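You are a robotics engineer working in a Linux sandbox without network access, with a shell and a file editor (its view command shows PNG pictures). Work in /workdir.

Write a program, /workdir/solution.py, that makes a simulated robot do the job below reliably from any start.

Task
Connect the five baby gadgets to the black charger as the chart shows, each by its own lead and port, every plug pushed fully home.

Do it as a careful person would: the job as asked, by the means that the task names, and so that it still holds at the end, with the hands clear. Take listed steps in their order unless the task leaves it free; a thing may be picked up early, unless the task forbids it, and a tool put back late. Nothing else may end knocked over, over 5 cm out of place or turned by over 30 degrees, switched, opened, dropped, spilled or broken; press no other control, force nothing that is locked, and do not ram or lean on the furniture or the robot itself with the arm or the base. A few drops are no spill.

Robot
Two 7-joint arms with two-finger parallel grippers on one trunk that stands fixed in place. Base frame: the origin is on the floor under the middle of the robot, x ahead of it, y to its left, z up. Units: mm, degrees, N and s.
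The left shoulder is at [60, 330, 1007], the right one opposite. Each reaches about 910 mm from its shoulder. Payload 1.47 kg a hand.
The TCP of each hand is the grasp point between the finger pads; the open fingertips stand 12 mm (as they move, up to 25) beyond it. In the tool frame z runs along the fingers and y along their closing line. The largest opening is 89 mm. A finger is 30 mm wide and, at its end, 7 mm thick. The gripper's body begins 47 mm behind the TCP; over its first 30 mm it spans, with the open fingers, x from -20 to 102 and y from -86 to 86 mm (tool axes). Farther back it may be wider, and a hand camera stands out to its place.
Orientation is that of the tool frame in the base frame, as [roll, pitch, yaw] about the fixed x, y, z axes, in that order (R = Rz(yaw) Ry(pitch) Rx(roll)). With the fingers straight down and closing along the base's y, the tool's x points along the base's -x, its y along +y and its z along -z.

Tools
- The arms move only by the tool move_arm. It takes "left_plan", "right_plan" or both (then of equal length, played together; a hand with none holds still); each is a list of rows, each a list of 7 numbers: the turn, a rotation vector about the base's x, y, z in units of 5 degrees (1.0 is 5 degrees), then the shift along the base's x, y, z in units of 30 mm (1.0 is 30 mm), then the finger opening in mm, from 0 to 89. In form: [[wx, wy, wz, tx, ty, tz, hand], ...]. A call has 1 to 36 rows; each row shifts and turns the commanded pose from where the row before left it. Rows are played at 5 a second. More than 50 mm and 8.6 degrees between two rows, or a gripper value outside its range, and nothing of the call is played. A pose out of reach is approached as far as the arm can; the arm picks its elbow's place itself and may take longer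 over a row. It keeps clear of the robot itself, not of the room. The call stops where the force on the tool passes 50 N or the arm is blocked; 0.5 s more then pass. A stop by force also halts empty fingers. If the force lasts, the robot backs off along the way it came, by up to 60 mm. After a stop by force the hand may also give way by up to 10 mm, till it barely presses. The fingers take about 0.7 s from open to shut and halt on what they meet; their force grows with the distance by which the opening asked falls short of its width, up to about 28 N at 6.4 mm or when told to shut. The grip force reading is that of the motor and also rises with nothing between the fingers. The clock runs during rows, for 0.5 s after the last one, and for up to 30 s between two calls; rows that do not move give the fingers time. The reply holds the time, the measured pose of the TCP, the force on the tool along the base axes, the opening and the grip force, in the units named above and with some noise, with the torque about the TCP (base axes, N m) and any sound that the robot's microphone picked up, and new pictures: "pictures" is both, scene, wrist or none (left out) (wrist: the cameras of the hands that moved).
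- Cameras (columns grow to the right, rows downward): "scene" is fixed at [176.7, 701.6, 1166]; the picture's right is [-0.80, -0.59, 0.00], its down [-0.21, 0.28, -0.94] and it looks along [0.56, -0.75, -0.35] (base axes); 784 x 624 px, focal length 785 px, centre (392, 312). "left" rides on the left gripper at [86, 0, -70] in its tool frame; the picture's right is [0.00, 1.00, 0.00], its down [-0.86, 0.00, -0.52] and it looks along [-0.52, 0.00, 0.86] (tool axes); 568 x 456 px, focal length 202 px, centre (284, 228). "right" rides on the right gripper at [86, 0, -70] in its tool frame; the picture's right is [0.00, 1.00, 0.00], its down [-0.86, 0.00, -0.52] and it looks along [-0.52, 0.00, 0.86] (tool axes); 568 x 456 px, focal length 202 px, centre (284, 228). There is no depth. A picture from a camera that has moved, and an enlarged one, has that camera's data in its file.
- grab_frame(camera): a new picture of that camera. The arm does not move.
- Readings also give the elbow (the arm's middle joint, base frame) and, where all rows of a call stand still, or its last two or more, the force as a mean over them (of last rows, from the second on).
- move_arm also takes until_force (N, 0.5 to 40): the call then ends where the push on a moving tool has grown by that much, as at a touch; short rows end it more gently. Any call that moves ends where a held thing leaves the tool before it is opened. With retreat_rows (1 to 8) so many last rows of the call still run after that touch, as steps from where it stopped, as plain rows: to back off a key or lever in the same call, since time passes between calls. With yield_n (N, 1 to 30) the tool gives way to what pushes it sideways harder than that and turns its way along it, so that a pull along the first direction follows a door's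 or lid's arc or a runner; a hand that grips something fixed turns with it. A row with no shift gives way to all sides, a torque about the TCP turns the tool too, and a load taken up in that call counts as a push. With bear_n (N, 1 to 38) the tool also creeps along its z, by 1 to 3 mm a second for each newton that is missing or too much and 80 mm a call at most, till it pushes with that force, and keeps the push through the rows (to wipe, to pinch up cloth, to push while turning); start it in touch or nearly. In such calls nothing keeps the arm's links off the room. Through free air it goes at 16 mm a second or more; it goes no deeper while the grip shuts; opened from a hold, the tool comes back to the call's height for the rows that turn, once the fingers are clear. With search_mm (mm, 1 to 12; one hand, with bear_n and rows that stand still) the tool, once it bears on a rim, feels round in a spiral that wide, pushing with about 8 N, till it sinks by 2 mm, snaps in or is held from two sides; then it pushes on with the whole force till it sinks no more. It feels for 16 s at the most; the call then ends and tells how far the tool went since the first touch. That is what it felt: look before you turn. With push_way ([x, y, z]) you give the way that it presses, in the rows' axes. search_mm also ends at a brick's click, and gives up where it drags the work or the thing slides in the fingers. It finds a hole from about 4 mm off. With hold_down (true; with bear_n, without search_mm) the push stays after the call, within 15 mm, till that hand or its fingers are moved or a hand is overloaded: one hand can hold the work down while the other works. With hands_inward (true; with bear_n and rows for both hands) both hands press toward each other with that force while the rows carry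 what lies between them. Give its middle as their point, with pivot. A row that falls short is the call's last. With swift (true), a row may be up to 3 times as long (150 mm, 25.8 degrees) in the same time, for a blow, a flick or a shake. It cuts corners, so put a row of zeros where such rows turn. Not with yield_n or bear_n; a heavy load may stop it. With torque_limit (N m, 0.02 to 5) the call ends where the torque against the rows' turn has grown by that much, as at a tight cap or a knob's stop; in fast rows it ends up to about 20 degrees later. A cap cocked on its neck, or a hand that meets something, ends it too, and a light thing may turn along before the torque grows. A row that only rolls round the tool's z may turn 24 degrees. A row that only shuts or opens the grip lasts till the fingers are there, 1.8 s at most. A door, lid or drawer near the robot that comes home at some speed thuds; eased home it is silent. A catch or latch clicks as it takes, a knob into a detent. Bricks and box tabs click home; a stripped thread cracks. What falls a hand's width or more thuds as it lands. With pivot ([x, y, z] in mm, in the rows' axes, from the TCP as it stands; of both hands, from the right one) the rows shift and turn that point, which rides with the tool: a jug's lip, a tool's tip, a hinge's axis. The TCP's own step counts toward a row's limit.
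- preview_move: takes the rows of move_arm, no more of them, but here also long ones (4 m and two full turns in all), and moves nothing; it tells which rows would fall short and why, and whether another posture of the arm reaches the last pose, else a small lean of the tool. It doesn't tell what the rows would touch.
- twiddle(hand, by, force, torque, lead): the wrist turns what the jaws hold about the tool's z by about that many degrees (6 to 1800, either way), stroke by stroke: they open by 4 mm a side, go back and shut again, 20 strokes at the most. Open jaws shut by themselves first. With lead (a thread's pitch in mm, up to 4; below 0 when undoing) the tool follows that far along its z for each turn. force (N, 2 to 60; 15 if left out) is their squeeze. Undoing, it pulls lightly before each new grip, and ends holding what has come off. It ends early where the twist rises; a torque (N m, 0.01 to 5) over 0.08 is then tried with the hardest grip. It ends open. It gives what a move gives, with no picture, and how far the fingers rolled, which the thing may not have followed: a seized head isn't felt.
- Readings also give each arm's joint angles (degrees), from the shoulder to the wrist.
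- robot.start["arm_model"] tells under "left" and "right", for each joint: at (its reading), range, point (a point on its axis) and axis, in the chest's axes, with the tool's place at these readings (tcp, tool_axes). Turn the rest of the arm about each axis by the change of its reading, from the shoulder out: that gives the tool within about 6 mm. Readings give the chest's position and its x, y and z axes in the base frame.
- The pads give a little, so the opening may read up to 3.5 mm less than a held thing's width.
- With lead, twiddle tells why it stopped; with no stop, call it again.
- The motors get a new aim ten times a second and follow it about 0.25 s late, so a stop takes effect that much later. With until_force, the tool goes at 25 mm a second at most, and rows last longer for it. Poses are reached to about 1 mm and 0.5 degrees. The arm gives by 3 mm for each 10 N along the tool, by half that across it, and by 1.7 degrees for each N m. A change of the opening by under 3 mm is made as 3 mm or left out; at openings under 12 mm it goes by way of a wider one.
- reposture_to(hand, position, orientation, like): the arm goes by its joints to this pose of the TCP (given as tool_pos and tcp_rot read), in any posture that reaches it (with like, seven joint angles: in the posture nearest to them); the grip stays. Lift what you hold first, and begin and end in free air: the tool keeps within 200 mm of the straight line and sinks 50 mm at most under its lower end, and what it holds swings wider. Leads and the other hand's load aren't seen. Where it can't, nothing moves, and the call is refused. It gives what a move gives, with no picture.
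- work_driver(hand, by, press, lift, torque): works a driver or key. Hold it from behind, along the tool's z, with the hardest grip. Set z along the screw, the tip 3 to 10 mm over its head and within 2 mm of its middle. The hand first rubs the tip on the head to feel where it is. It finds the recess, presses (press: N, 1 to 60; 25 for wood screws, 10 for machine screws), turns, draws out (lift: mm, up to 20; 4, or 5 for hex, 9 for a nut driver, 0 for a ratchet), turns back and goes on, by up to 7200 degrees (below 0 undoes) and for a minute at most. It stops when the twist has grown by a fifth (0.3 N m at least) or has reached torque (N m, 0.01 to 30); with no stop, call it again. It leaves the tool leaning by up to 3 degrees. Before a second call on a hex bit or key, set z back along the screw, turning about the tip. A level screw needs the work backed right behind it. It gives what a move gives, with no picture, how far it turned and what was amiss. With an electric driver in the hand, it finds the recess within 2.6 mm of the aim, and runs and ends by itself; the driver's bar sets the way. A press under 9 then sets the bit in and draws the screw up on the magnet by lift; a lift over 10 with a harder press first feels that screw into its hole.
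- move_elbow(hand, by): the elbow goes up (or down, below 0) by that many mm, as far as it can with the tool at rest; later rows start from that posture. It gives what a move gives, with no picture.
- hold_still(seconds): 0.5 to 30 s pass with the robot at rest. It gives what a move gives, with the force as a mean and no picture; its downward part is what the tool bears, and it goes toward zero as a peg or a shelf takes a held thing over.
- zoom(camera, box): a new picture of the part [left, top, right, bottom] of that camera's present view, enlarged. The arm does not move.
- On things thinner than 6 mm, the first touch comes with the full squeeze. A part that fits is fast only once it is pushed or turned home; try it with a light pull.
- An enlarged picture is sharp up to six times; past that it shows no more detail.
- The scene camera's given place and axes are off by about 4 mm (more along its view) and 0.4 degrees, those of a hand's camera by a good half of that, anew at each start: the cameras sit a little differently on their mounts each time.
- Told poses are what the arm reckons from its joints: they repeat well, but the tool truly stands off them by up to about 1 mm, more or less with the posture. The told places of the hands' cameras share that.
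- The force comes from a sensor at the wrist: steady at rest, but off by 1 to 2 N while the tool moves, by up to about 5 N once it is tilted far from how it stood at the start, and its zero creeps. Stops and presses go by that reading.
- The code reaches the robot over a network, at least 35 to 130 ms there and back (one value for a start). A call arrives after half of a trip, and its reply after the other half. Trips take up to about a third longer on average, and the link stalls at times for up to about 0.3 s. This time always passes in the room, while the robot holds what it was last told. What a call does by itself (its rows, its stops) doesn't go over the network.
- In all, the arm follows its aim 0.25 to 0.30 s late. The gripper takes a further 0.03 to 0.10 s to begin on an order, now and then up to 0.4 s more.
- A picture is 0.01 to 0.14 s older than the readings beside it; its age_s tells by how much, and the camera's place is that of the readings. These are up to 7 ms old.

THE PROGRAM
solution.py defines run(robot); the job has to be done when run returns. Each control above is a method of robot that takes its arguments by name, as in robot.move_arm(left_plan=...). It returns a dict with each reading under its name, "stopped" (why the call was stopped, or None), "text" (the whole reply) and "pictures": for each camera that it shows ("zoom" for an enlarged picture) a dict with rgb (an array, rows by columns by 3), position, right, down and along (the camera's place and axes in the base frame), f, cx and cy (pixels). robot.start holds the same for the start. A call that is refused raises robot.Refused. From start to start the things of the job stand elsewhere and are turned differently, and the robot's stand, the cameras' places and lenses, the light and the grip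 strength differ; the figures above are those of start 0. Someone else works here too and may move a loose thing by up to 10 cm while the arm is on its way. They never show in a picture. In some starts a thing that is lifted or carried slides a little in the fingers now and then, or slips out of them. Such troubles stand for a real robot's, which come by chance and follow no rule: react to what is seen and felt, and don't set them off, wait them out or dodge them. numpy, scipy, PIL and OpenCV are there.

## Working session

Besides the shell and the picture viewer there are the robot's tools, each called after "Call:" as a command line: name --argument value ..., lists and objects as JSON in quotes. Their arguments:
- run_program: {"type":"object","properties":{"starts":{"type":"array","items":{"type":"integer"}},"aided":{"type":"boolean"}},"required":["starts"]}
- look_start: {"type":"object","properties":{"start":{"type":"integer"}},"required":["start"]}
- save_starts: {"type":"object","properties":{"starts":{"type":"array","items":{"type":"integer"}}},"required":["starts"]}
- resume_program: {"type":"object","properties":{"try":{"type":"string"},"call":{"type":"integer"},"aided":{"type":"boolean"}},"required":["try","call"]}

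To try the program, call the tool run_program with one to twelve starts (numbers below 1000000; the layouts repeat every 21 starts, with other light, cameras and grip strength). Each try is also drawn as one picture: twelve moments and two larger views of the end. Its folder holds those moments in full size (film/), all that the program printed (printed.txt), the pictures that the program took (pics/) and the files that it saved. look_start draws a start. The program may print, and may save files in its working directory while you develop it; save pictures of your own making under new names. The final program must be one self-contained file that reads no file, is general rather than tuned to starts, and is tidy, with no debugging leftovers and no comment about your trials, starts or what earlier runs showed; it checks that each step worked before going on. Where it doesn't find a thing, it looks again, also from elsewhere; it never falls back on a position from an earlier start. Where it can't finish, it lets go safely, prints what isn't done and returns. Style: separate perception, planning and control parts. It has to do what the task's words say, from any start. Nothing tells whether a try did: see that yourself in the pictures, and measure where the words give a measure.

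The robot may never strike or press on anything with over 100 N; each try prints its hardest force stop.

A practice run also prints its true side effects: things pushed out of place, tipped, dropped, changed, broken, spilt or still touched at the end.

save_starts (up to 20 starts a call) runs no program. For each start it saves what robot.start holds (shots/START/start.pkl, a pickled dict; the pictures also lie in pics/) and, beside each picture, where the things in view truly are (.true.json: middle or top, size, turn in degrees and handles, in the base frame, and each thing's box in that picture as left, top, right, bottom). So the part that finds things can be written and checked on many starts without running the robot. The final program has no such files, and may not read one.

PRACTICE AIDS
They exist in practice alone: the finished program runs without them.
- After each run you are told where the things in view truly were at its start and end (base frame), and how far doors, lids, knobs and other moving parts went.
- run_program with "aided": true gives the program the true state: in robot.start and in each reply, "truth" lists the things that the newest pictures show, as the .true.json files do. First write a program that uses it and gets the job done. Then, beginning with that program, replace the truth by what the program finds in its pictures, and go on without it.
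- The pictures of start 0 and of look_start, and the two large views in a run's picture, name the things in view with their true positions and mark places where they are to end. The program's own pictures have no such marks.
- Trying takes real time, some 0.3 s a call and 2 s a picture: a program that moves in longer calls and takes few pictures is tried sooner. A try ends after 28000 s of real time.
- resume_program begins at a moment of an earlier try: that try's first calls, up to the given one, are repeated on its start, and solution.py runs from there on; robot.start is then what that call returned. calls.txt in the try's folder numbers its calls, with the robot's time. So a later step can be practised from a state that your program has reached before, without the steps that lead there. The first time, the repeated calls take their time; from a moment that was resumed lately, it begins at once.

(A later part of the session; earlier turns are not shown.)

```bash
cd /workdir && ls && wc -l src/*.py && cat src/p4_control.py
```

```text
an1.py
an2.py
base0.py
base1.py
build.py
cal1.py
dev.py
e.py
e_cap.py
e_drop.py
e_head.py
e_stuck.py
ed.py
ev.py
final_a.py
firsts.py
forces.py
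grasps.py
inits.py
kin.py
lg.sh
mont.py
pa.py
pics
runs
shots
show.py
showf.py
solution.py
src
src_v1
src_v2
src_v3
src_v31
src_v32
src_v33
src_v34
src_v35
src_v36
src_v37
src_v38
st.py
start0
t.py
t2.py
t_cmp.py
t_cmp2.py
t_held.py
t_masks.py
t_plan.py
t_plan2.py
tails.npy
tails.py
util.py
v
x1.py
x2.py
x3.py
x4.py
x5.py
x6.py
x7.py
x8.py
y1.py
y2.py
y3.py
y4.py
y5.py
    57 src/devtail.py
   109 src/p0_geometry.py
   225 src/p1_perception.py
   385 src/p2_scene.py
   706 src/p3_planning.py
   396 src/p4_control.py
   571 src/p5_job.py
  2449 total
# ---------------------------------------------------------------------------------------------
# Control
# ---------------------------------------------------------------------------------------------

# The most that a row shifts and turns.
BRISK, CAREFUL, SLOW, CREEP = (42, 8.2), (24, 7), (5, 3), (2, 1)
ROUGH_PREVIEW = (120, 45)
ROWS_PER_CALL = 36
# N for each mm that the arm is held back, along a plug and across it.
STIFFNESS_ALONG, STIFFNESS_ACROSS = 2.2, 4.0
# A harder push makes a plug slide in the fingers.
HARDEST_GRIPPED_PUSH = 32.0
HARDEST_SHOVE = 43.0
# A harder pull on a cord moves the things that it is wound round or plugged into.
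HARDEST_TUG = 4.0
# Aside and up from where a socket seems to be.
PROBES = ((0, 0), (0, 0.7), (0, -0.7), (0.8, 0.3), (-0.8, 0.3), (0, 1.5), (0, -1.5), (1.6, 0), (-1.6, 0))


def rows_between(start, end, opening, count):
    frames = [frame(*pose) for pose in np.linspace(start, end, count + 1)]
    return [[*(Rotation.from_matrix(b[:3, :3] @ a[:3, :3].T).as_rotvec(degrees=True) / 5).tolist(),
             *((b[:3, 3] - a[:3, 3]) / 30).tolist(), float(opening)] for a, b in zip(frames, frames[1:])]


def row_count(start, end, pace):
    change = np.subtract(end, start)
    return int(max(1, np.ceil(np.linalg.norm(change[:3]) / pace[0]), np.ceil(np.abs(change[3:]).sum() / pace[1])))


def rows_in_step(paths, pace):
    """{arm: rows} that take the arms of {arm: path} through their poses together."""
    plans = {arm: [] for arm in paths}
    for legs in zip(*(zip([arm.pose, *path], path) for arm, path in paths.items())):
        count = max(row_count(start, end, pace) for start, end in legs)
        for arm, (start, end) in zip(paths, legs):
            plans[arm] += rows_between(start, end, arm.opening, count)
    return plans


def play(plans, **options):
    """Plays the rows of {arm: rows} together, in as many calls as they take."""
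    robot = next(iter(plans)).robot
    for first in range(0, max(map(len, plans.values())), ROWS_PER_CALL):
        parts = {f"{arm.name}_plan": rows[first:first + ROWS_PER_CALL] for arm, rows in plans.items()}
        try:
            reply = robot.move_arm(**parts, **options)
        except robot.Refused as refusal:
            raise Setback(f"a move was refused ({refusal})") from refusal
        for arm in plans:
            arm.reply = reply
            arm.heard_snap |= "snap" in reply["text"]
        if reply["stopped"]:
            break


def can_follow(paths):
    """Whether the arms of {arm: path} reach all of their poses."""
    robot = next(iter(paths)).robot
    plans = {f"{arm.name}_plan": rows for arm, rows in rows_in_step(paths, ROUGH_PREVIEW).items()}
    try:
        text = robot.preview_move(**plans)["text"]
    except robot.Refused:
        note("  preview refused")  #DEV
        return False
    if "fall short" in text: note("  preview", text[:260])  #DEV
    return "fall short" not in text


def move_together(goals, settle=0):
    """Moves each arm of {arm: pose} at once; gives the arms that did not arrive."""
    plans = rows_in_step({arm: [goal] for arm, goal in goals.items()}, BRISK)
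    play({arm: rows + arm.still_rows(settle) for arm, rows in plans.items()})
    return [arm for arm, goal in goals.items() if not arm.arrived(goal)]


def carry(paths):
    """Moves what the hands of {arm: path} hold, and gives way if its lead catches on anything."""
    widths = {arm: arm.width for arm in paths}
    for poses in zip(*paths.values()):
        goals, starts = dict(zip(paths, poses)), {arm: arm.pose for arm in paths}
        for last in (False, True):
            play(rows_in_step({arm: [goal] for arm, goal in goals.items()}, CAREFUL), until_force=HARDEST_TUG)
            caught = [arm for arm, goal in goals.items() if not arm.ran_to(goal)]
            for arm in caught: note("  carry stopped", arm.pose, arm.read("ft_force"), arm.width, arm.reply["stopped"])  #DEV
            if any(arm.width < 0.6 * width for arm, width in widths.items()):
                raise Setback("it slipped out of the fingers")
            if not caught:
                break
            if last:
                for arm, start in starts.items():
                    back = start - arm.pose
                    arm.press(arm.pose + back * min(30 / max(np.linalg.norm(back[:3]), 1), 1))
                raise Caught("its lead caught on something")


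class Arm:
    """One arm with its gripper and camera. Its pose is the one that it was last told to hold."""

    def __init__(self, robot, name):
        self.robot, self.name = robot, name
        self.side = 1 if name == "left" else -1
        self.correction = np.eye(4)
        self.opening = WIDE_OPEN
        self.reply = robot.start
        self.heard_snap = False
        self.table_touches = []
        self.pose = np.zeros(6)
        self.take_bearing()

    def read(self, quantity):
        return np.array(self.reply[f"{self.name}_{quantity}"], float)

    def measured(self, near_yaw):
        matrix = frame(*self.read("tool_pos"))
        matrix[:3, :3] = Rotation.from_euler("xyz", self.read("tcp_rot"), degrees=True).as_matrix() @ TOOL_TO_HAND
        return pose_of(matrix, near_yaw)

    def take_bearing(self):
        """Sets the pose from the readings, with the yaw counted as the last joint is wound."""
        self.pose = self.measured(self.side * (self.read("joint angles")[6] + 180))

    @property
    def width(self):
        return float(self.read("grip_width"))

    @property
    def is_contorted(self):
        first, second, third = self.read("joint angles")[:3]
        return second < 0 or max(abs(first), abs(third)) > 100

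    def rows(self, path, pace):
        return rows_in_step({self: path}, pace)[self]

    def still_rows(self, count):
        return [[0.0] * 6 + [float(self.opening)]] * count

    def ran_to(self, goal):
        """Takes over the outcome of rows that lead to the goal; tells whether all were played."""
        if self.reply["stopped"]:
            self.take_bearing()
            return False
        self.pose = np.array(goal, float)
        return True

    def arrived(self, goal, within=15):
        """As ran_to, for a hand in free air, whose readings then set the reckoned pose right."""
        error = self.measured(goal[3]) - goal
        if self.reply["stopped"] or np.abs(error).max() > 2.5: note("  short", self.name, np.array(goal), error, str(self.reply["stopped"])[:90], self.read("ft_force"), self.read("joint angles"))  #DEV
        if not self.ran_to(goal):
            return False
        self.pose += error * (1.0 if np.abs(error).max() > 2 else 0.5)
        return np.abs(error[:3]).max() < within and np.abs(error[3:]).max() < max(6, 0.4 * within)

    def move(self, *path, pace=BRISK, opening=None, settle=0, within=15):
        """Moves through free air."""
        self.opening = self.opening if opening is None else opening
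        for _ in range(2):
            play({self: self.rows(path, pace) + self.still_rows(settle)})
            if self.arrived(path[-1], within):
                return
            # A call also ends at a pose out of reach, and where empty fingers part from a thing that they touched.
            if not self.reply["stopped"]:
                path = path[1:] or path
            elif "held thing" not in str(self.reply["stopped"]):
                break
        raise Setback(f"the {self.name} hand did not get where it should")

    def press(self, *path, pace=SLOW):
        """Moves where something may hold the hand back by a few millimetres."""
        play({self: self.rows(path, pace)})
        if not self.ran_to(path[-1]):
            note("  press stopped", self.reply["stopped"])  #DEV
            raise Setback(f"the {self.name} hand was stopped")

    def feel(self, *path, force, pace):
        """Moves along the path till something pushes back; tells whether anything did."""
        play({self: self.rows(path, pace)}, until_force=force)
        return not self.ran_to(path[-1])

    def grip(self, opening):
        self.opening = opening
        play({self: self.still_rows(2)})

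    def close(self, width):
        """Shuts the fingers on a thing of that width; a leaning hand sinks so that they stay low."""
        lower = shifted(self.pose, z=-(self.opening - width) / 2 * abs(np.sin(np.radians(self.pose[5]))))
        self.opening = 0
        self.press(self.pose, lower, lower)

    def land(self, grasp, spare_cords):
        """Lowers the open fingers on either side of a plug or a cord till they touch the table.

        With spare_cords they then rise above any cord that they would otherwise jam as they close.
        """
        self.move(raised(grasp.pose, 30), opening=grasp.opening, pace=CAREFUL)
        self.move(raised(grasp.pose, 16), pace=CAREFUL, within=3)
        touched = self.feel(raised(grasp.pose, -4), force=3, pace=CREEP)
        floor = np.median([0.5, *self.table_touches])
        height = self.read("tool_pos")[2] - grasp.pose[2] if touched else floor
        note("  touch", touched, height, floor, self.read("ft_force"), grasp)  #DEV
        if height > floor + CORD_THICKNESS + 1.5:
            raise Setback("the fingers came down on something")
        if not grasp.over_cord and height < floor + 2.5:
            self.table_touches.append(height)
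        if grasp.over_cord and spare_cords:
            height = max(height, floor + CORD_THICKNESS - 0.3)
        self.press(shifted(grasp.pose, z=height + 0.5), pace=CREEP)

    def reposture(self, pose):
        """Goes to the pose by the joints, into the plain posture with the elbow up; tells whether it could."""
        hand = frame(*pose)
        wrist = transform(hand, (0, 0, WRIST_BEHIND_HAND))[:2] - SHOULDER * [1, self.side]
        inward = -self.side * np.degrees(np.arctan2(wrist[1], wrist[0]))
        like = [inward + 10, 20, -10, 105, 0, 55, np.clip(self.side * pose[3] + inward - 180, -170, 170)]
        orientation = Rotation.from_matrix(hand[:3, :3] @ TOOL_TO_HAND).as_euler("xyz", degrees=True)
        try:
            self.reply = self.robot.reposture_to(hand=self.name, position=[float(v) for v in pose[:3]],
                                                 orientation=orientation.tolist(), like=[float(v) for v in like])
        except self.robot.Refused:
            note("  reposture refused")  #DEV
            return False
        note("  reposture", self.name, self.read("joint angles"), self.reply["t"])  #DEV
        self.take_bearing()
        return True

    def look(self, point=None, zoom=1.0):
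        """A picture from the hand's camera, enlarged about a point of the room."""
        if point is None:
            picture = self.robot.grab_frame(camera=self.name)["pictures"][self.name]
        else:
            whole = self.robot.start["pictures"][self.name]
            camera = frame(*self.pose) @ self.correction @ CAMERA_MOUNT
            middle = View(None, camera, None, whole["f"], np.array([whole["cx"], whole["cy"]])).project(point)
            half = PICTURE_SIZE / zoom / 2
            middle = np.clip(middle, half, PICTURE_SIZE - half)
            box = [int(round(edge)) for edge in (*(middle - half), *(middle + half))]
            picture = self.robot.zoom(camera=self.name, box=box)["pictures"]["zoom"]
        return View.from_picture(picture, self.correction)


class Hold:
    """A plug between an arm's fingers."""

    def __init__(self, arm, colour, shape, in_hand):
        self.arm, self.colour, self.shape, self.in_hand = arm, colour, shape, in_hand
        self.tilt = arm.pose[4]

    @property
    def plug(self):
        return pose_of(frame(*self.arm.pose) @ frame(*self.in_hand), self.arm.pose[3])

    @property
    def fingertip(self):
        """The fingers' front corner, in the plug's frame."""
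        return transform(np.linalg.inv(frame(*self.in_hand)), (FINGER_HALF_WIDTH, 0, -FINGER_REACH))

    @property
    def sticks_out(self):
        """How far the plug's body stands out ahead of the fingers."""
        return PLUG_LENGTH / 2 - self.fingertip[0]

    @property
    def is_sound(self):
        """Whether the plug sits well enough in the fingers to be pushed home."""
        lean = -self.in_hand[4] - self.tilt
        return 1.5 < self.sticks_out < 12 and self.in_hand[2] > -FINGER_REACH - 3.5 and -5 < lean < 14

    def hand_for(self, plug_frame, near_yaw):
        return pose_of(plug_frame @ np.linalg.inv(frame(*self.in_hand)), near_yaw)

    def measure(self, view):
        """Finds the plug's pose in the hand from a picture; tells whether that is clear and about as before."""
        excess = self.arm.width - self.shape.width
        if not -1.5 < excess < 3:
            note("  width", self.arm.width)  #DEV
            raise Setback("the fingers are not closed on the plug alone")
        square = excess < 0.3
        expected = self.in_hand * (1, 0, 1, 0, 1, not square)
        self.in_hand, support = fit_held_plug(view, self.colour, self.shape, expected, square)
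        note("  held", self.arm.width, "was", expected, "is", self.in_hand, support); dump("held", view=view, colour=self.colour, shape=self.shape, was=expected, pose=self.in_hand, width=self.arm.width)  #DEV
        if support < 0.35:
            raise Setback("the plug can't be made out between the fingers")
        return support > 0.75 and np.linalg.norm((self.in_hand - expected)[:3]) < 1.8


class Insertion:
    """Pushes a held plug into the socket ahead of it, in steps that give way to the sides."""

    def __init__(self, hold, tip_length):
        self.hold, self.arm, self.tip_length = hold, hold.arm, tip_length
        self.unloaded = self.arm.read("ft_force")
        self.rim = None
        self.stretched = False
        self.arm.heard_snap = False

    @property
    def push(self):
        return self.unloaded[0] - self.arm.read("ft_force")[0]

    @property
    def side_load(self):
        return self.arm.read("ft_force")[1:] - self.unloaded[1:]

    @property
    def progress(self):
        return self.arm.read("tool_pos")[0]

    def step(self, ahead):
        load = self.side_load * (self.push > 1.5)
        give = np.sign(load) * np.clip((np.abs(load) - 0.7) / STIFFNESS_ACROSS, 0, 1)
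        self.arm.press(shifted(self.arm.pose, ahead, *give))
        self.stretched = "out of reach" in self.arm.reply["text"]
        if self.stretched:
            self.arm.pose = shifted(self.arm.measured(self.arm.pose[3]), x=self.push / STIFFNESS_ALONG)
        self.trace.append(f"{self.progress % 100:.1f}/{self.push:.0f}/{self.side_load[0]:.0f},{self.side_load[1]:.0f}" + "*" * self.arm.heard_snap)  #DEV

    def advance(self, force, travel):
        """Steps on till the push has that force, the hand has gone that far or the plug snaps in."""
        end = self.progress + travel
        self.trace = []  #DEV
        for _ in range(30):
            if self.push > force or self.progress > end or self.arm.heard_snap:
                break
            self.step(2.2)
            if self.stretched:
                note("  stretched")  #DEV
                break
        note("  adv", force, *self.trace); self.trace = []  #DEV

    def ease(self, force):
        """Takes the strain out of the arm, but for that push."""
        self.arm.press(shifted(self.arm.measured(self.arm.pose[3]), x=force / STIFFNESS_ALONG))
        self.trace.append(f"e{self.progress % 100:.1f}/{self.push:.0f}/{self.side_load[0]:.0f},{self.side_load[1]:.0f}")  #DEV

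    def find_opening(self):
        """Sets the tip on the socket, here and there round the aim; tells whether it has sunk in."""
        aim = self.arm.pose
        for aside, up in PROBES:
            if aside or up:
                note("  feel", aside, up)  #DEV
                self.ease(0)
                self.arm.press(shifted(aim, y=aside, z=up), shifted(aim, y=aside, z=up))
            self.advance(1.5, 14)
            self.rim = self.progress
            self.advance(12, 1.0)
            if self.progress > self.rim + 0.8 or self.arm.heard_snap:
                return True
        return False

    def push_on(self, force, travel):
        """Pushes till the plug snaps in and goes no farther; tells whether it did."""
        self.advance(force, travel)
        for _ in range(4 * self.arm.heard_snap):
            before = self.progress
            if self.push < force + 3:
                self.step(1.8)
            if self.progress - before < 0.3:
                break
        self.ease(1)
        note("  push", self.arm.heard_snap, "", *self.trace, self.arm.width)  #DEV
        return self.arm.heard_snap

    def regrip(self):
        """Lets a plug that is part of the way in line up with its socket; tells whether it is held again."""
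        arm, hold = self.arm, self.hold
        arm.grip(hold.shape.width + 8)
        plug, hold.in_hand = frame(*hold.plug), shifted(hold.in_hand, roll=-hold.in_hand[5])
        square = hold.hand_for(plug, arm.pose[3])
        arm.press(shifted(square, x=min(self.rim + 0.5 * self.tip_length - square[0], 0)))
        arm.grip(0)
        note("  again", arm.width)  #DEV
        return arm.width > hold.shape.width - 2

    def shove(self):
        """Lets go of a plug that is part of the way in, and pushes it on from behind."""
        arm = self.arm
        arm.grip(arm.width + 8)
        arm.press(shifted(arm.pose, x=-PLUG_LENGTH - 9, z=-1 - self.hold.fingertip[2]))
        arm.grip(SLEEVE_THICKNESS + 2)
        return self.push_on(HARDEST_SHOVE, 30)

    def run(self):
        """Pushes the plug in; tells whether the socket has it now. Only a snap says that it is fully home."""
        if not self.find_opening():
            return False
        if self.push_on(HARDEST_GRIPPED_PUSH, self.tip_length + 20):
            return True
        # Drawing the plug back now would take the gadget along.
        for _ in range(3):
            if not self.regrip():
                raise Setback("it did not stay in its socket")
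            if self.push_on(HARDEST_GRIPPED_PUSH, self.tip_length + 20):
                return True
        self.shove()
        return True
```

```bash
cd /workdir && cat src/p5_job.py && cat build.py && cat e_head.py e_stuck.py
```

```text
# ---------------------------------------------------------------------------------------------
# The job
# ---------------------------------------------------------------------------------------------

MOST_TRIES = 10
MOST_RESEATINGS = 4
MOST_BROKEN_ROUNDS = 8
# What the perception may raise on a picture that doesn't show the expected things.
UNREADABLE_PICTURE = (ValueError, IndexError, cv2.error)


@dataclass
class Route:
    """The arm for a plug, the whole turns that it adds to each yaw, about where it takes hold, where it can
    lay the plug down, and whether it can also take the plug all the way into its socket."""
    arm: Arm
    turn: float
    grasp_pose: np.ndarray
    stage: np.ndarray
    direct: bool


class Job:
    def __init__(self, robot):
        self.arms = {1: Arm(robot, "left"), -1: Arm(robot, "right")}
        self.table = None
        self.bench = None
        self.leads = []
        self.row_in_doubt = False
        self.setbacks = 0
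        self.reseatings = 0
        self.attempted = None

    @property
    def connections(self):
        return [end for lead in self.leads for end in lead.ends]

    @property
    def empty_sockets(self):
        taken = [connection.socket for connection in self.connections if connection.home]
        return [socket for socket in self.bench.sockets if socket not in taken]

    # Moving the hands about

    def lookout(self, side, y=None):
        y = self.bench.middle + side * 250 if y is None else y
        return np.array([self.bench.face(y) - 50, y, self.bench.table + 230, 0, -5, 0])

    def place_hands(self, poses, settle=0):
        """Brings the hands of {side: pose} to these poses in free air, however their yaw is wound."""
        goals = {}
        for side, pose in poses.items():
            arm = self.arms[side]
            goal = shifted(pose, yaw=unwrap(pose[3], arm.pose[3]) - pose[3])
            goals[arm] = goal if strain(side, goal) < 0.6 else np.array(pose, float)
        for arm in move_together(goals, settle):
            if not arm.reposture(poses[arm.side]):
                raise Setback(f"the {arm.name} hand can't reach its lookout")

    def untwist_arms(self):
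        """Brings an arm that has wound itself into an awkward posture back to the plain one."""
        rests = {side: shifted(self.lookout(side), x=-110, z=40) for side in self.arms}
        for side, arm in self.arms.items():
            if arm.is_contorted:
                self.place_hands(rests)
                arm.reposture(rests[side])

    def make_room(self, arm, poses):
        """Moves the other hand out of the way of these poses."""
        other = self.arms[-arm.side]
        nearest = max(other.side * transform(frame(*pose), (0, 0, up))[1] for pose in poses for up in (0, 200))
        if other.side * other.pose[1] < nearest + 290:
            self.place_hands({other.side: self.lookout(other.side, other.side * (nearest + 300))})

    def choose_arm(self, paths):
        """An arm that can follow one of the paths, and that path with its yaw wound to suit the arm."""
        for side, path in ways_to_reach(paths)[:6]:
            self.make_room(self.arms[side], path)
            if can_follow({self.arms[side]: path}):
                return self.arms[side], path
        raise OutOfReach("neither arm reaches it")

    def choose_first(self, paths):
        """The index of the first of the paths that an arm can follow, and then what choose_arm gives for it."""
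        for index, path in enumerate(paths):
            try:
                return index, *self.choose_arm([path])
            except OutOfReach:
                continue
        raise OutOfReach("neither arm reaches it")

    def set_down(self, arm, play=26):
        """Lays what a hand grips on the table, clear of the sockets, and opens the fingers by play.

        With less play a plug that its bent cord turns would wedge between them.
        """
        back = shifted(arm.pose, x=min(self.bench.face(arm.pose[1]) - 75 - arm.pose[0], 0))
        height = hand_hull(back, arm.width)[:, 2].min() - self.bench.table
        arm.feel(back, force=HARDEST_TUG, pace=SLOW)
        arm.feel(shifted(arm.pose, z=1 - height), force=3, pace=SLOW)
        arm.grip(arm.width + play)

    def withdraw(self, arm):
        """Takes a hand up and away from the things on the table, empty, and opens it."""
        if arm.opening == 0:
            self.set_down(arm)
        if arm.pose[2] < self.bench.table + 150:
            clear = pose_of(frame(*arm.pose) @ frame(z=25), arm.pose[3])
            clear = raised(clear, max(self.bench.table + 75 - clear[2], 0))
            back = min(self.bench.face(clear[1]) - 70, clear[0])
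            arm.move(clear, pace=CAREFUL, within=40)
            arm.move(np.array([back, clear[1], self.bench.table + 170, clear[3], 5, 0]), within=np.inf)
        arm.opening = WIDE_OPEN

    # Getting to know the table

    def get_bearings(self):
        """Checks the cameras against the fingers and finds the height of the table."""
        height = min(arm.robot.start[f"{arm.name}_tool_pos"][2] for arm in self.arms.values()) - 40
        unchecked = list(self.arms.values())
        for ahead, aside in ((550, 210), (510, 150), (590, 270), (550, 100)):
            poses = {side: np.array([ahead, side * aside, height, 0, -20, 0]) for side in self.arms}
            for side, arm in self.arms.items():
                arm.reposture(poses[side])
            self.place_hands(poses, settle=1)
            for arm in list(unchecked):
                arm.correction = np.eye(4)
                view = arm.look(transform(frame(*arm.pose), (0, 0, 5)), 2.25)
                correction = camera_correction(view, arm.width)
                note("correction", arm.name, None if correction is None else pose_of(correction)); dump("cal", view=view, op=arm.read("grip_width"))  #DEV
                if correction is not None:
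                    arm.correction = correction
                    unchecked.remove(arm)
            table = table_height(*(arm.look() for arm in self.arms.values()))
            note("table", table)  #DEV
            if table is not None and not unchecked:
                return table
        raise Setback("the leads or the fingers could not be made out")

    def row_scans(self, table, ahead, middle):
        """Gives the table's height and the empty sockets that are seen along the row, each time from other places."""
        for back, shift in ((0, 0), (35, 40), (-25, -40), (70, -20)):
            views = []
            for step in (-140, 0, 140):
                self.place_hands({side: (ahead - 115 - back, middle + shift + side * 210 + step, table + 190, 0, 12, 0)
                                  for side in self.arms}, settle=1)
                views += [arm.look((ahead, arm.pose[1], table + 10), 2.0) for arm in self.arms.values()]
            if self.bench is None:
                table = table_under_sockets([views[0::2], views[1::2]], table)
            sockets = find_sockets(views, table)
            note("sockets", table, *[(k.kind[0], k.position[:2].round(1).tolist()) for k in sockets]); dump("row", views=views, table=table)  #DEV
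            yield table, sockets
            if sockets:
                ahead = np.median([socket.position[0] for socket in sockets])

    def find_row(self):
        for table, sockets in self.row_scans(self.table, ahead=690, middle=0):
            if sockets:
                ahead = np.median([socket.position[0] for socket in sockets])
                bench = Bench(table, [socket for socket in sockets if abs(socket.position[0] - ahead) < 40])
                if len(bench.ports) == len(bench.gadgets) == len(LEAD_COLOURS):
                    return bench
        raise Setback("not all sockets were found")

    def update_row(self):
        """Measures the empty sockets anew."""
        bench = self.bench
        self.untwist_arms()
        for _, found in self.row_scans(bench.table, bench.line[1], bench.middle):
            if bench.relocate(self.empty_sockets, found):
                return
        raise Setback("not all sockets were found again")

    def seat(self, position):
        """Slides a gadget, or the charger, back till it stands square against the rail."""
        x, y, _ = position
        arm = self.arms[1 if y > 0 else -1]
        before = np.array([x - 42, y, self.bench.table + 49, unwrap(0, arm.pose[3]), 25, 0])
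        above = shifted(before, x=-25, z=45)
        self.make_room(arm, [before])
        arm.move(shifted(above, z=max(arm.pose[2] - above[2] - 60, 0)), above, before, opening=40)
        arm.feel(shifted(before, x=150), force=16, pace=CREEP)
        note("  seat", position, arm.pose, arm.read("ft_force"))  #DEV
        arm.move(shifted(arm.pose, x=-12), above)

    def square_row(self, sockets):
        """Seats the things that these sockets belong to, and again any that still stand out."""
        bench = self.bench
        for _ in range(3):
            things = [socket for socket in bench.gadgets if socket in sockets and socket in self.empty_sockets]
            if any(port in sockets for port in bench.ports):
                middle_first = [bench.ports[index] for index in (2, 1, 3, 0, 4)]
                things += [port for port in middle_first if port in self.empty_sockets][:1]
            if not things:
                return
            self.untwist_arms()
            for side, arm in self.arms.items():
                for socket in sorted(things, key=lambda socket: abs(socket.position[1])):
                    if (socket.position[1] > 0) == (side > 0):
                        self.seat(socket.position)
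                self.withdraw(arm)
            self.update_row()
            sockets = bench.standing_out

    def read_leads(self):
        arm, bench = self.arms[1], self.bench
        y = bench.ports[2].position[1]
        for aside, up, tilt in ((130, 350, 45), (70, 330, 42), (20, 310, 48)):
            pose = np.array([bench.face(y) - 75, y + aside, bench.table + up, 0, tilt, 0])
            self.make_room(arm, [pose])
            self.place_hands({1: pose})
            view = arm.look((bench.face(y) + 190, y, bench.table + 220), 2.0)
            dump("chart", view=view)  #DEV
            chart = read_chart(view)
            leads = chart and assign_sockets(chart, bench)
            if leads:
                return leads
        raise Setback("the chart could not be read")

    def survey(self):
        """Maps the leads on the table, from other places after each setback."""
        bench = self.bench
        aside, back = ((0, 0), (50, 20), (-50, -10))[self.setbacks % 3]
        self.untwist_arms()
        self.place_hands({side: shifted(self.lookout(side), x=-back, y=aside) for side in self.arms})
        views = [arm.look((bench.face(arm.pose[1]) - 120, arm.pose[1] + half, bench.table), 2.4)
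                 for arm in self.arms.values() for half in (-150, 150)]
        face = bench.face(bench.middle)
        dump("survey", views=views, bench=bench, leads=self.leads)  #DEV
        return TableMap(views, bench.table, (face - 260, bench.middle - 560), (face - 4, bench.middle + 560))

    def look_down(self, arm, grasp_pose, point):
        """Maps the table round a point, from above the pose in which the hand is to take hold there."""
        over = raised(grasp_pose, 110)
        arm.move(shifted(over, z=60), over, opening=50, settle=1)
        high = np.minimum(point[:2] + 110, (self.bench.face(point[1]) - 3, np.inf))
        return TableMap([arm.look(point[:3], 2.8)], self.bench.table, point[:2] - 110, high)

    # Laying a lead out better

    def take(self, arm, planner, colour, grip, pose, widths):
        """Looks at a lead round a point, from above about that pose, and grips it as the planner says."""
        self.attempted = grip
        near = self.look_down(arm, pose, np.append(grip, self.bench.table))
        grasp = planner(near, colour, grip, pose[3], self.bench)
        if grasp is None:
            dump("lost", views=near.views, plug=grip, colour=colour, bench=self.bench)  #DEV
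            raise Setback("there is no place to take hold")
        arm.land(grasp, spare_cords=widths[0] > CORD_THICKNESS)
        arm.close(np.mean(widths))
        note("  took", arm.width)  #DEV
        if not widths[0] < arm.width < widths[1]:
            arm.grip(grasp.opening)
            raise Setback("the fingers are not closed on it alone")
        arm.press(raised(arm.pose, 5))

    def drag(self, drag, table_map):
        """Takes a lead by its cord and shifts it over the table."""
        bench, colour = self.bench, drag.lead.colour
        self.attempted = drag.grip
        grasps = [plan_cord_grasp(table_map, colour, drag.grip, heading, bench) for heading in (0, 180)]
        poses = [grasp.pose for grasp in grasps if grasp]
        arm, (_, pose, _) = self.choose_arm([[raised(pose, 170), pose, drag_goal(pose, drag.shift, bench)]
                                             for pose in poses])
        note("pick", "Drag", colour, arm.name, drag.grip, drag.shift, pose)  #DEV
        self.take(arm, plan_cord_grasp, colour, drag.grip, pose, (0.5, CORD_THICKNESS + 2))
        carry({arm: [drag_goal(arm.pose, (0, 0), bench), drag_goal(arm.pose, drag.shift, bench)]})
        self.set_down(arm, play=12)

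    def lift(self, lift, table_map):
        """Takes a lead by both plugs, with the cameras turned outward, and lays it down elsewhere."""
        bench, colour, arms = self.bench, lift.lead.colour, list(self.arms.values())
        note("pick", "Hoist", colour, "both", lift.grips.ravel(), lift.goals.ravel(), lift.slant, np.linalg.norm(np.diff(lift.goals, axis=0)) - np.linalg.norm(np.diff(lift.grips, axis=0)))  #DEV
        poses = []
        for arm, grip in zip(arms, lift.grips):
            self.attempted = grip
            grasp = plan_lifting_grasp(table_map, colour, grip, 270 * arm.side, bench)
            if grasp is None:
                raise Setback("there is no place to take hold")
            poses.append(grasp.pose)
        if not can_follow({arm: [raised(pose, 170), pose, *path]
                           for arm, pose, path in zip(arms, poses, lifting_paths(poses, lift, bench))}):
            raise OutOfReach("the hands can't lift it together")
        if move_together({arm: raised(pose, 170) for arm, pose in zip(arms, poses)}):
            raise Setback("the hands did not get above it")
        for arm, grip, pose in zip(arms, lift.grips, poses):
            self.take(arm, plan_lifting_grasp, colour, grip, pose, (PLUG_THICKNESS - 2, PLUG_WIDTH["large"] + 3))
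        carry(dict(zip(arms, lifting_paths([arm.pose for arm in arms], lift, bench))))
        dump("lifted", views=[arm.look() for arm in arms])  #DEV
        for arm in arms:
            self.set_down(arm, play=12)

    def fetch(self, fetch):
        """Takes a plug that hangs in front of the table, and lays it back on it."""
        self.attempted = fetch.edge[:2]
< truncated lines 296-307 >
...lead.colour, fetch.edge)
        dump("hanging", views=views, colour=fetch.lead.colour, edge=fetch.edge); note("  hanging", plug)  #DEV
        try:
            if plug is None:
                raise Setback("its plug is not to be seen below the table's edge")
            before, grasp, *onward = (shifted(pose, yaw=turn)
                                      for pose in fetching_path(plug, fetch.goals[index], fetch.edge))
            arm.move(before, opening=50)
            arm.feel(grasp, force=3, pace=SLOW)
            dump("fetching", view=arm.look())  #DEV
            arm.grip(0)
            note("  took", arm.width)  #DEV
            if arm.width < CORD_THICKNESS + 2:
                raise Setback("the fingers missed the hanging plug")
            carry({arm: onward})
        except Setback:
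            arm.grip(50)
            arm.move(shifted(arm.pose, x=min(lookout[0] - arm.pose[0], 0)), above, within=np.inf)
            raise
        dump("fetched", view=arm.look())  #DEV
        self.set_down(arm)

    def roll_over(self, plug):
        """Lays a plug that stands on its side on its broad face."""
        arm, (high, start, *rolling, resting) = self.choose_arm(rolling_paths(plug, self.bench))
        note("  roll", arm.name, start, resting)  #DEV
        arm.move(high, raised(start, 30), opening=PLUG_THICKNESS + 12)
        if arm.feel(start, force=3, pace=SLOW):
            raise Setback("the fingers came down on something")
        arm.grip(0)
        if abs(arm.width - PLUG_THICKNESS) > 2:
            note("  width", arm.width)  #DEV
            raise Setback("the fingers are not closed on the plug alone")
        for pose in rolling:
            if arm.feel(pose, force=8, pace=CAREFUL):
                note("  roll stopped", arm.pose, arm.read("ft_force"), arm.reply["stopped"])  #DEV
                break
            dump("roll", view=arm.look())  #DEV
        arm.feel(resting, force=3, pace=CREEP)
        # The lower finger stays where it is as the hand opens, and is then drawn from under the plug.
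        _, across, up = frame(*arm.pose)[:3, :3].T
        opened = shifted(arm.pose, *(4.5 * np.sign(across[2]) * across))
        arm.opening = PLUG_THICKNESS + 8
        arm.press(opened, opened, opened, shifted(opened, *(30 * up[:2]), 3))

    # Making a connection

    def inspect(self, arm, lead, plug, grasp_pose):
        """Looks at a plug from above and from close by; gives its shape, its pose and a map round it."""
        near = self.look_down(arm, grasp_pose, plug)
        sighting, views = near.plug_near(lead.colour, plug), list(near.views)
        if sighting is None:
            dump("lost", views=near.views, plug=plug, colour=lead.colour, bench=self.bench)  #DEV
            raise Setback("it is no longer where it was")
        sighting.pose[3] = unwrap(sighting.pose[3], plug[3], 180)
        sizes = [end.size for end in lead.ends if not end.home]
        shape, plug, support = fit_lying_plug(views, sighting, sizes)
        over = plan_grasp(plug, shape.width, grasp_pose[4], self.bench)
        if over is not None:
            arm.move(raised(over.pose, 30), opening=over.opening + 8, settle=2)
            views.append(arm.look(plug[:3], 5.0))
            shape, plug, support = fit_lying_plug(views, sighting, sizes)
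        dump("lying", views=views, sighting=sighting, bench=self.bench, shape=shape, plug=plug)  #DEV
        if support < 0.35:
            raise Setback("it can't be made out")
        if lies_across(views[-1], lead.colour, shape, plug):
            raise Setback("another lead lies on it")
        return shape, plug, near

    def close_on(self, arm, colour, shape, plug, opening):
        """Grips the plug between the fingers, once more if it doesn't sit where it should."""
        height = arm.pose[2]
        for last in (False, False, True):
            arm.close(shape.width)
            view = arm.look(transform(frame(*arm.pose), (0, 0, -FINGER_REACH)), 5.0)
            hold = Hold(arm, colour, shape, pose_of(np.linalg.inv(view.hand) @ frame(*plug)))
            hold.measure(view)
            if last or 2.5 < hold.sticks_out < 8:
                return hold
            note("  regrip", hold.sticks_out)  #DEV
            plug = hold.plug
            arm.press(shifted(arm.pose, z=height - arm.pose[2]), pace=CREEP)
            arm.grip(opening)
            arm.press(advanced(arm.pose, hold.sticks_out - PLUG_STICKS_OUT), pace=CREEP)

    def lay_down(self, hold, pose):
        """Carries a held plug to where it is to lie with that pose, and lets go."""
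        note("  lay down", pose)  #DEV
        goal = hold.hand_for(frame(*shifted(pose, z=20)), pose[3])
        carry({hold.arm: carry_path(hold.arm.pose, goal, self.bench)})
        self.set_down(hold.arm)

    def plug_in(self, hold, connection, turn):
        """Carries a held plug to its socket, pushes it home and lets go; False if it must be gripped anew."""
        arm, bench, socket = hold.arm, self.bench, connection.socket
        tip = TIP_LENGTH[socket.kind]

        def hand_at(position, gap):
            return hold.hand_for(plug_in_socket(position, bench.yaw, tip + gap), turn)

        carry({arm: carry_path(arm.pose, hand_at(socket.position, STAND_OFF), bench)})
        for _ in range(2):
            arm.move(hand_at(socket.position, STAND_OFF), pace=SLOW, settle=2, within=4)
            view = arm.look(0.6 * hold.plug[:3] + 0.4 * socket.position, 4.6)
            if not (hold.measure(view) and hold.is_sound):
                return False
            position = refine_socket(view, socket, bench.yaw)
            if position is None:
                break
            bench.slide(socket, position[1])
            insertion = Insertion(hold, tip)
            for gap in (14, 5):
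                arm.move(hand_at(position, gap), pace=SLOW, within=4)
            note("  aim", hand_at(position, 0)[0] % 100, arm.measured(turn) - hand_at(position, 5)); mark("before push")  #DEV
            if insertion.run():
                connection.home, connection.snapped = True, arm.heard_snap
                arm.grip(hold.shape.width + 8)
                return True
            dump("missed", view=arm.look(position, 6))  #DEV
            arm.press(shifted(arm.pose, x=-20))
        note("PRINT socket missed")  #DEV
        self.row_in_doubt = True
        return False

    def choose_route(self, lead, connection, plug, forecast):
        """How a lying plug is best taken to its socket, or else to a stage on the way there."""
        tilts = GRASP_TILTS[connection.size] + (UTMOST_TILT,) * (connection.detours > 1)
        grasps = [plan_grasp(plug, PLUG_WIDTH[connection.size], tilt, self.bench) for tilt in tilts]
        grasps = [grasp for grasp in grasps if grasp]
        if not grasps:
            raise Setback("there is no room for the fingers")
        retreat = forecast.regripping_pose(lead, connection, plug)
        ways = [(connecting_path(plug, grasp, connection.socket, self.bench), retreat, True) for grasp in grasps]
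        ways += [(moving_path(plug, grasps[0], [frame(*stage)], self.bench), stage, False)
                 for stage in forecast.staging_poses(lead, connection, plug)]
        index, arm, wound = self.choose_first([path for path, _, _ in ways])
        path, stage, direct = ways[index]
        turn = wound[1][3] - path[1][3]
        return Route(arm, turn, wound[1], shifted(stage, yaw=turn), direct)

    def connect(self, lead, connection, sighting, forecast):
        """One try at a plug: it ends at home, or lying on the table for the next try."""
        plug = np.array([*sighting.pose[:3], unwound_yaw(lead, connection, sighting.pose[3]), 0, 0])
        route = self.choose_route(lead, connection, plug, forecast)
        arm = route.arm
        note("pick", connection, arm.name, route.turn, "" if route.direct else "MOVE", "tilt", route.grasp_pose[4])  #DEV
        connection.detours += not route.direct
        if not (route.direct or lead.is_tied) and connection.detours == 1:
            # Changing hands is safer with the other end plugged in, so the order is weighed once more.
            return
        shape, plug, near = self.inspect(arm, lead, shifted(plug, yaw=route.turn), route.grasp_pose)
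        if shape.on_side and not (connection.socket.kind == "round" and lead.other(connection).home):
            self.withdraw(arm)
            self.roll_over(plug)
            return
        lead.known_sizes.append((plug[:2], shape.size))
        if shape.size != connection.size:
            note("PRINT other one")  #DEV
            return
        grasp = plan_grasp(plug, shape.width, route.grasp_pose[4], self.bench, *other_leads(near, lead.colour))
        if grasp is None:
            raise Setback("there is no room for the fingers")
        arm.land(grasp, spare_cords=True)
        hold = self.close_on(arm, lead.colour, shape, plug, grasp.opening)
        arm.press(advanced(arm.pose, -10, 5), raised(advanced(arm.pose, -10), 22))
        if not (route.direct and hold.is_sound and self.plug_in(hold, connection, route.turn)):
            self.lay_down(hold, route.stage)
            lead.known_sizes.append((route.stage[:2], shape.size))

    # The whole

    def prepare(self):
        self.table = self.table or self.get_bearings()
        if self.bench is None:
            self.bench = self.find_row()
            self.row_in_doubt = True
            self.square_row(self.bench.sockets)
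            self.row_in_doubt = False
        self.leads = self.read_leads()

    def act(self, table_map, sightings, places):
        """Does what is best done next, and remembers where that fails."""
        forecast = Forecast(self.leads, places, table_map, self.bench)
        action = forecast.next_action()
        lead = next((lead for lead in self.leads if action in lead.ends), None) or action.lead
        try:
            if isinstance(action, Connection):
                action.tries += 1
                self.attempted = places[action]
                if action not in sightings:
                    raise Setback("its plug is not to be seen")
                self.connect(lead, action, sightings[action], forecast)
            elif isinstance(action, Fetch):
                lead.fetches += 1
                self.fetch(action)
            else:
                lead.moves += 1
                (self.lift if isinstance(action, Lift) else self.drag)(action, table_map)
        except Setback as setback:
            self.setbacks += 1
            self.row_in_doubt |= isinstance(setback, Caught)
            lead.bad_places.append(self.attempted)
            print(f"{lead}: {setback}")

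    def clear_hands(self):
        for arm in self.arms.values() if self.bench else ():
            self.withdraw(arm)

    def round(self):
        """Surveys the table and does one thing; tells whether there was anything left to try."""
        self.clear_hands()
        if not self.leads:
            self.prepare()
        checkpoint(self)  #DEV
        if self.row_in_doubt:
            self.row_in_doubt = False
            self.update_row()
            self.square_row(self.bench.standing_out)
        table_map = self.survey()
        sightings = {end: seen for lead in self.leads for end, seen in match_plugs(lead, table_map).items()}
        note("survey", *[f"{c.size[0]}{c.colour[0]}{s.pose[[0, 1, 3]].round().astype(int).tolist()}{s.breadth:.0f}" for c, s in sightings.items()])  #DEV
        for end in self.connections:
            if end.pulled_to is not None and self.reseatings < MOST_RESEATINGS:
                self.reseatings += 1
                self.seat(end.pulled_to + (PLUG_LENGTH / 2, 0, 0))
                self.bench.slide(end.socket, end.pulled_to[1])
                return True
        if all(end.home or end.tries >= MOST_TRIES for end in self.connections):
            return False
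        places = {end: place for lead in self.leads for end, place in plug_places(lead, sightings, table_map).items()
                  if end.tries < MOST_TRIES}
        if not places:
            raise Setback("the loose leads are not to be seen")
        self.act(table_map, sightings, places)
        return True

    def work(self):
        for _ in range(MOST_BROKEN_ROUNDS):
            try:
                while self.round():
                    pass
                return
            except (Setback, *UNREADABLE_PICTURE) as setback:
                self.setbacks += 1
                if not isinstance(setback, Setback): note(_tb.format_exc())  #DEV
                print(setback)

    def finish(self):
        """Leaves the hands empty and clear, and tells what isn't done."""
        try:
            self.clear_hands()
        except Setback as setback:
            print(setback)
        undone = [str(end) for end in self.connections if not (end.home and end.snapped)]
        if self.leads and not undone:
            print("All ten plugs are home.")
        else:
            print("Not pushed home: " + (", ".join(undone) or "all plugs"))


def run(robot):
    job = Job(robot)
    restore(job)  #DEV
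    job.work()
    job.finish()
import sys,glob,re
core=''.join(open(f).read() for f in sorted(glob.glob('src/p[0-9]*.py')))
a=sys.argv[1:]
if a and a[0]=='final':
    out=''.join(l for l in core.splitlines(True) if not l.rstrip().endswith('#DEV'))
    out=re.sub(r'(?m)^( *)\S.*  #DEV (.*)$',r'\1\2',out)
    assert 'DEV' not in out and 'note(' not in out and 'dump(' not in out
else:
    res='None'
    if len(a)>=2:
        res=[l for l in open(f'runs/{a[0]}/states.txt') if l.split()[0]==a[1]][0].split(' ',1)[1]
    out=core+open('src/devtail.py').read()+f'\nRESUME={res}\n'
    if len(a)>=3: out+=open(a[2]).read()
compile(out,'solution.py','exec'); open('solution.py','w').write(out); print(len(out.splitlines()),'lines')

def _setup(self):
    arm = self.arms[1]; arm.opening = 0
    arm.pose = shifted(arm.measured(0), x=1 / STIFFNESS_ALONG)
    hold = Hold(arm, 'red', Shape('large'), np.array([6.6, 0, -24.8, 0, -7.8, 8.5]))
    ins = Insertion(hold, 9.0); ins.unloaded = ins.unloaded + (3, 0, 0); ins.trace = []; ins.rim = 656.7
    note('start', arm.pose, arm.width, arm.read('ft_force'), arm.read('ft_torque'))
    return arm, hold, ins

def _setup(self):
    arm = self.arms[1]; arm.opening = 0
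    arm.pose = shifted(arm.measured(0), x=1 / STIFFNESS_ALONG)
    hold = Hold(arm, 'red', Shape('large'), np.array([6.6, 0, -24.8, 0, -7.8, 8.5]))
    ins = Insertion(hold, 9.0); ins.unloaded = ins.unloaded + (3, 0, 0); ins.trace = []; ins.rim = 656.7
    note('start', arm.pose, arm.width, arm.read('ft_force'), arm.read('ft_torque'))
    return arm, hold, ins
def _w(self):
    arm, hold, ins = _setup(self)
    view = arm.look(hold.plug[:3], 4.6); note(hold.measure(view), hold.plug, hold.sticks_out)
    r = self.arms[-1]
    r.move(np.array([600, -230, 850, 60, 50, 0.]), np.array([600, -130, 800, 60, 55, 0.]))
    dump('side', view=r.look((675, -8, 777), 4))
Job.work = _w
```

View /workdir/v/a.png

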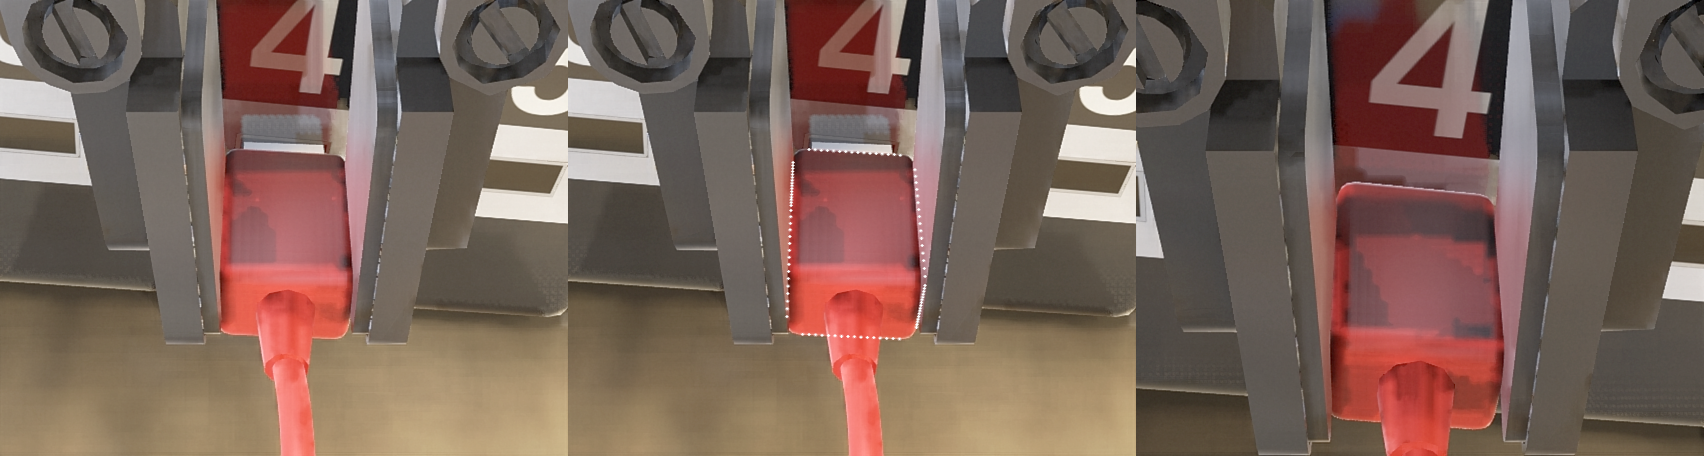

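```bash
cd /workdir && cat src/devtail.py && ls runs | tail -8 && grep -n -B12 -A14 "PRINT socket missed" runs/039_start1024/printed.txt | cut -c1-420 | head -80
```

```text
import pickle as _pk, io as _io, sys as _sys, base64 as _b64, traceback as _tb
np.set_printoptions(suppress=True, linewidth=250, precision=1)
CAP = 1300
_S = dict(n=0, calls=0, t=0)
def _plain(o):
    if isinstance(o, (list, tuple)): return [_plain(x) for x in o]
    if isinstance(o, dict): return {k: _plain(v) for k, v in o.items()}
    if isinstance(o, View): return dict(_c='View', **{**vars(o), 'rgb': cv2.imencode('.png', o.rgb, [cv2.IMWRITE_PNG_COMPRESSION, 1])[1]})
    if hasattr(o, '__dataclass_fields__'): return dict(_c=type(o).__name__, **_plain(vars(o)))
    return o
def note(*a):
    with open('log.txt', 'a') as f: print(f"[{_S['calls']} {_S['t']:.0f}s]", *[round(x, 2) if isinstance(x, float) else x for x in a], file=f)
def mark(s): note('  @', s)
def dump(name, **k):
    _S['n'] += 1; _pk.dump(_plain(k), open('d%03d_%s.pkl' % (_S['n'], name), 'wb')); note('    dump', _S['n'], name)
def extra(r): return [x for x in r['text'].split('\n') if not x.startswith(('left_', 'right_', 'chest', 't:'))]
def _state(job):
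    ix = lambda k: [i for i, s in enumerate(job.bench.sockets) if s is k][0]
    return dict(corr={s: a.correction.tolist() for s, a in job.arms.items()}, table=float(job.bench.table), sockets=[(s.position.tolist(), s.kind) for s in job.bench.sockets],
                leads=[(l.colour, float(l.length), [(c.size, ix(c.socket), c.home) for c in l.ends]) for l in job.leads])
def checkpoint(job):
    with open('states.txt', 'a') as f: print(_S['calls'], repr(_state(job)), file=f)
    note('== checkpoint')
    if _S['t'] > CAP: raise SystemError('time cap')
def restore(job):
    if RESUME is None: return False
    for s, c in RESUME['corr'].items(): job.arms[s].correction = np.array(c)
    job.bench = Bench(RESUME['table'], [Socket(np.array(p), k) for p, k in RESUME['sockets']]); so = job.bench.sockets
    job.leads = [Lead(c, tuple(Connection(c, z, so[i], h, h) for z, i, h in ends), n) for c, n, ends in RESUME['leads']]
    return True
class _Proxy:
    def __init__(s, r): s._r = r; s.start = dict(r.start); s.Refused = r.Refused
    def __getattr__(s, n):
        f = getattr(s._r, n)
        def g(**k):
            try: r = f(**k)
            finally: _S['calls'] += 1
            _S['t'] = r.get('t', _S['t']) or _S['t']
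            if 'heard' in r.get('text', '') and 'heard: snap\n' not in r['text']+'\n': note('  HEARD', [x for x in r['text'].split('\n') if 'heard' in x])
            return r
        return g
_run = run
_print = print
def print(*a, **k):
    if 'file' not in k: note('PRINT', *a)
    _print(*a, **k)
def run(robot):
    p = _Proxy(robot)
    if RESUME is not None:
        p.start['pictures'] = {h: dict(f=202.2, cx=284.0, cy=228.0) for h in ('left', 'right')}
        if 'left_tool_pos' not in p.start: p.start.update({k: v for k, v in robot.hold_still(seconds=0.5).items() if k != 'pictures'})
    try: _run(p)
    except SystemError: note('PRINT time cap')
    except Exception:
        note(_tb.format_exc()); raise
039_start1025
039_start1026
039_start1027
039_start1028
039_start1029
040_start1024
041_start1024
042_start1024
```

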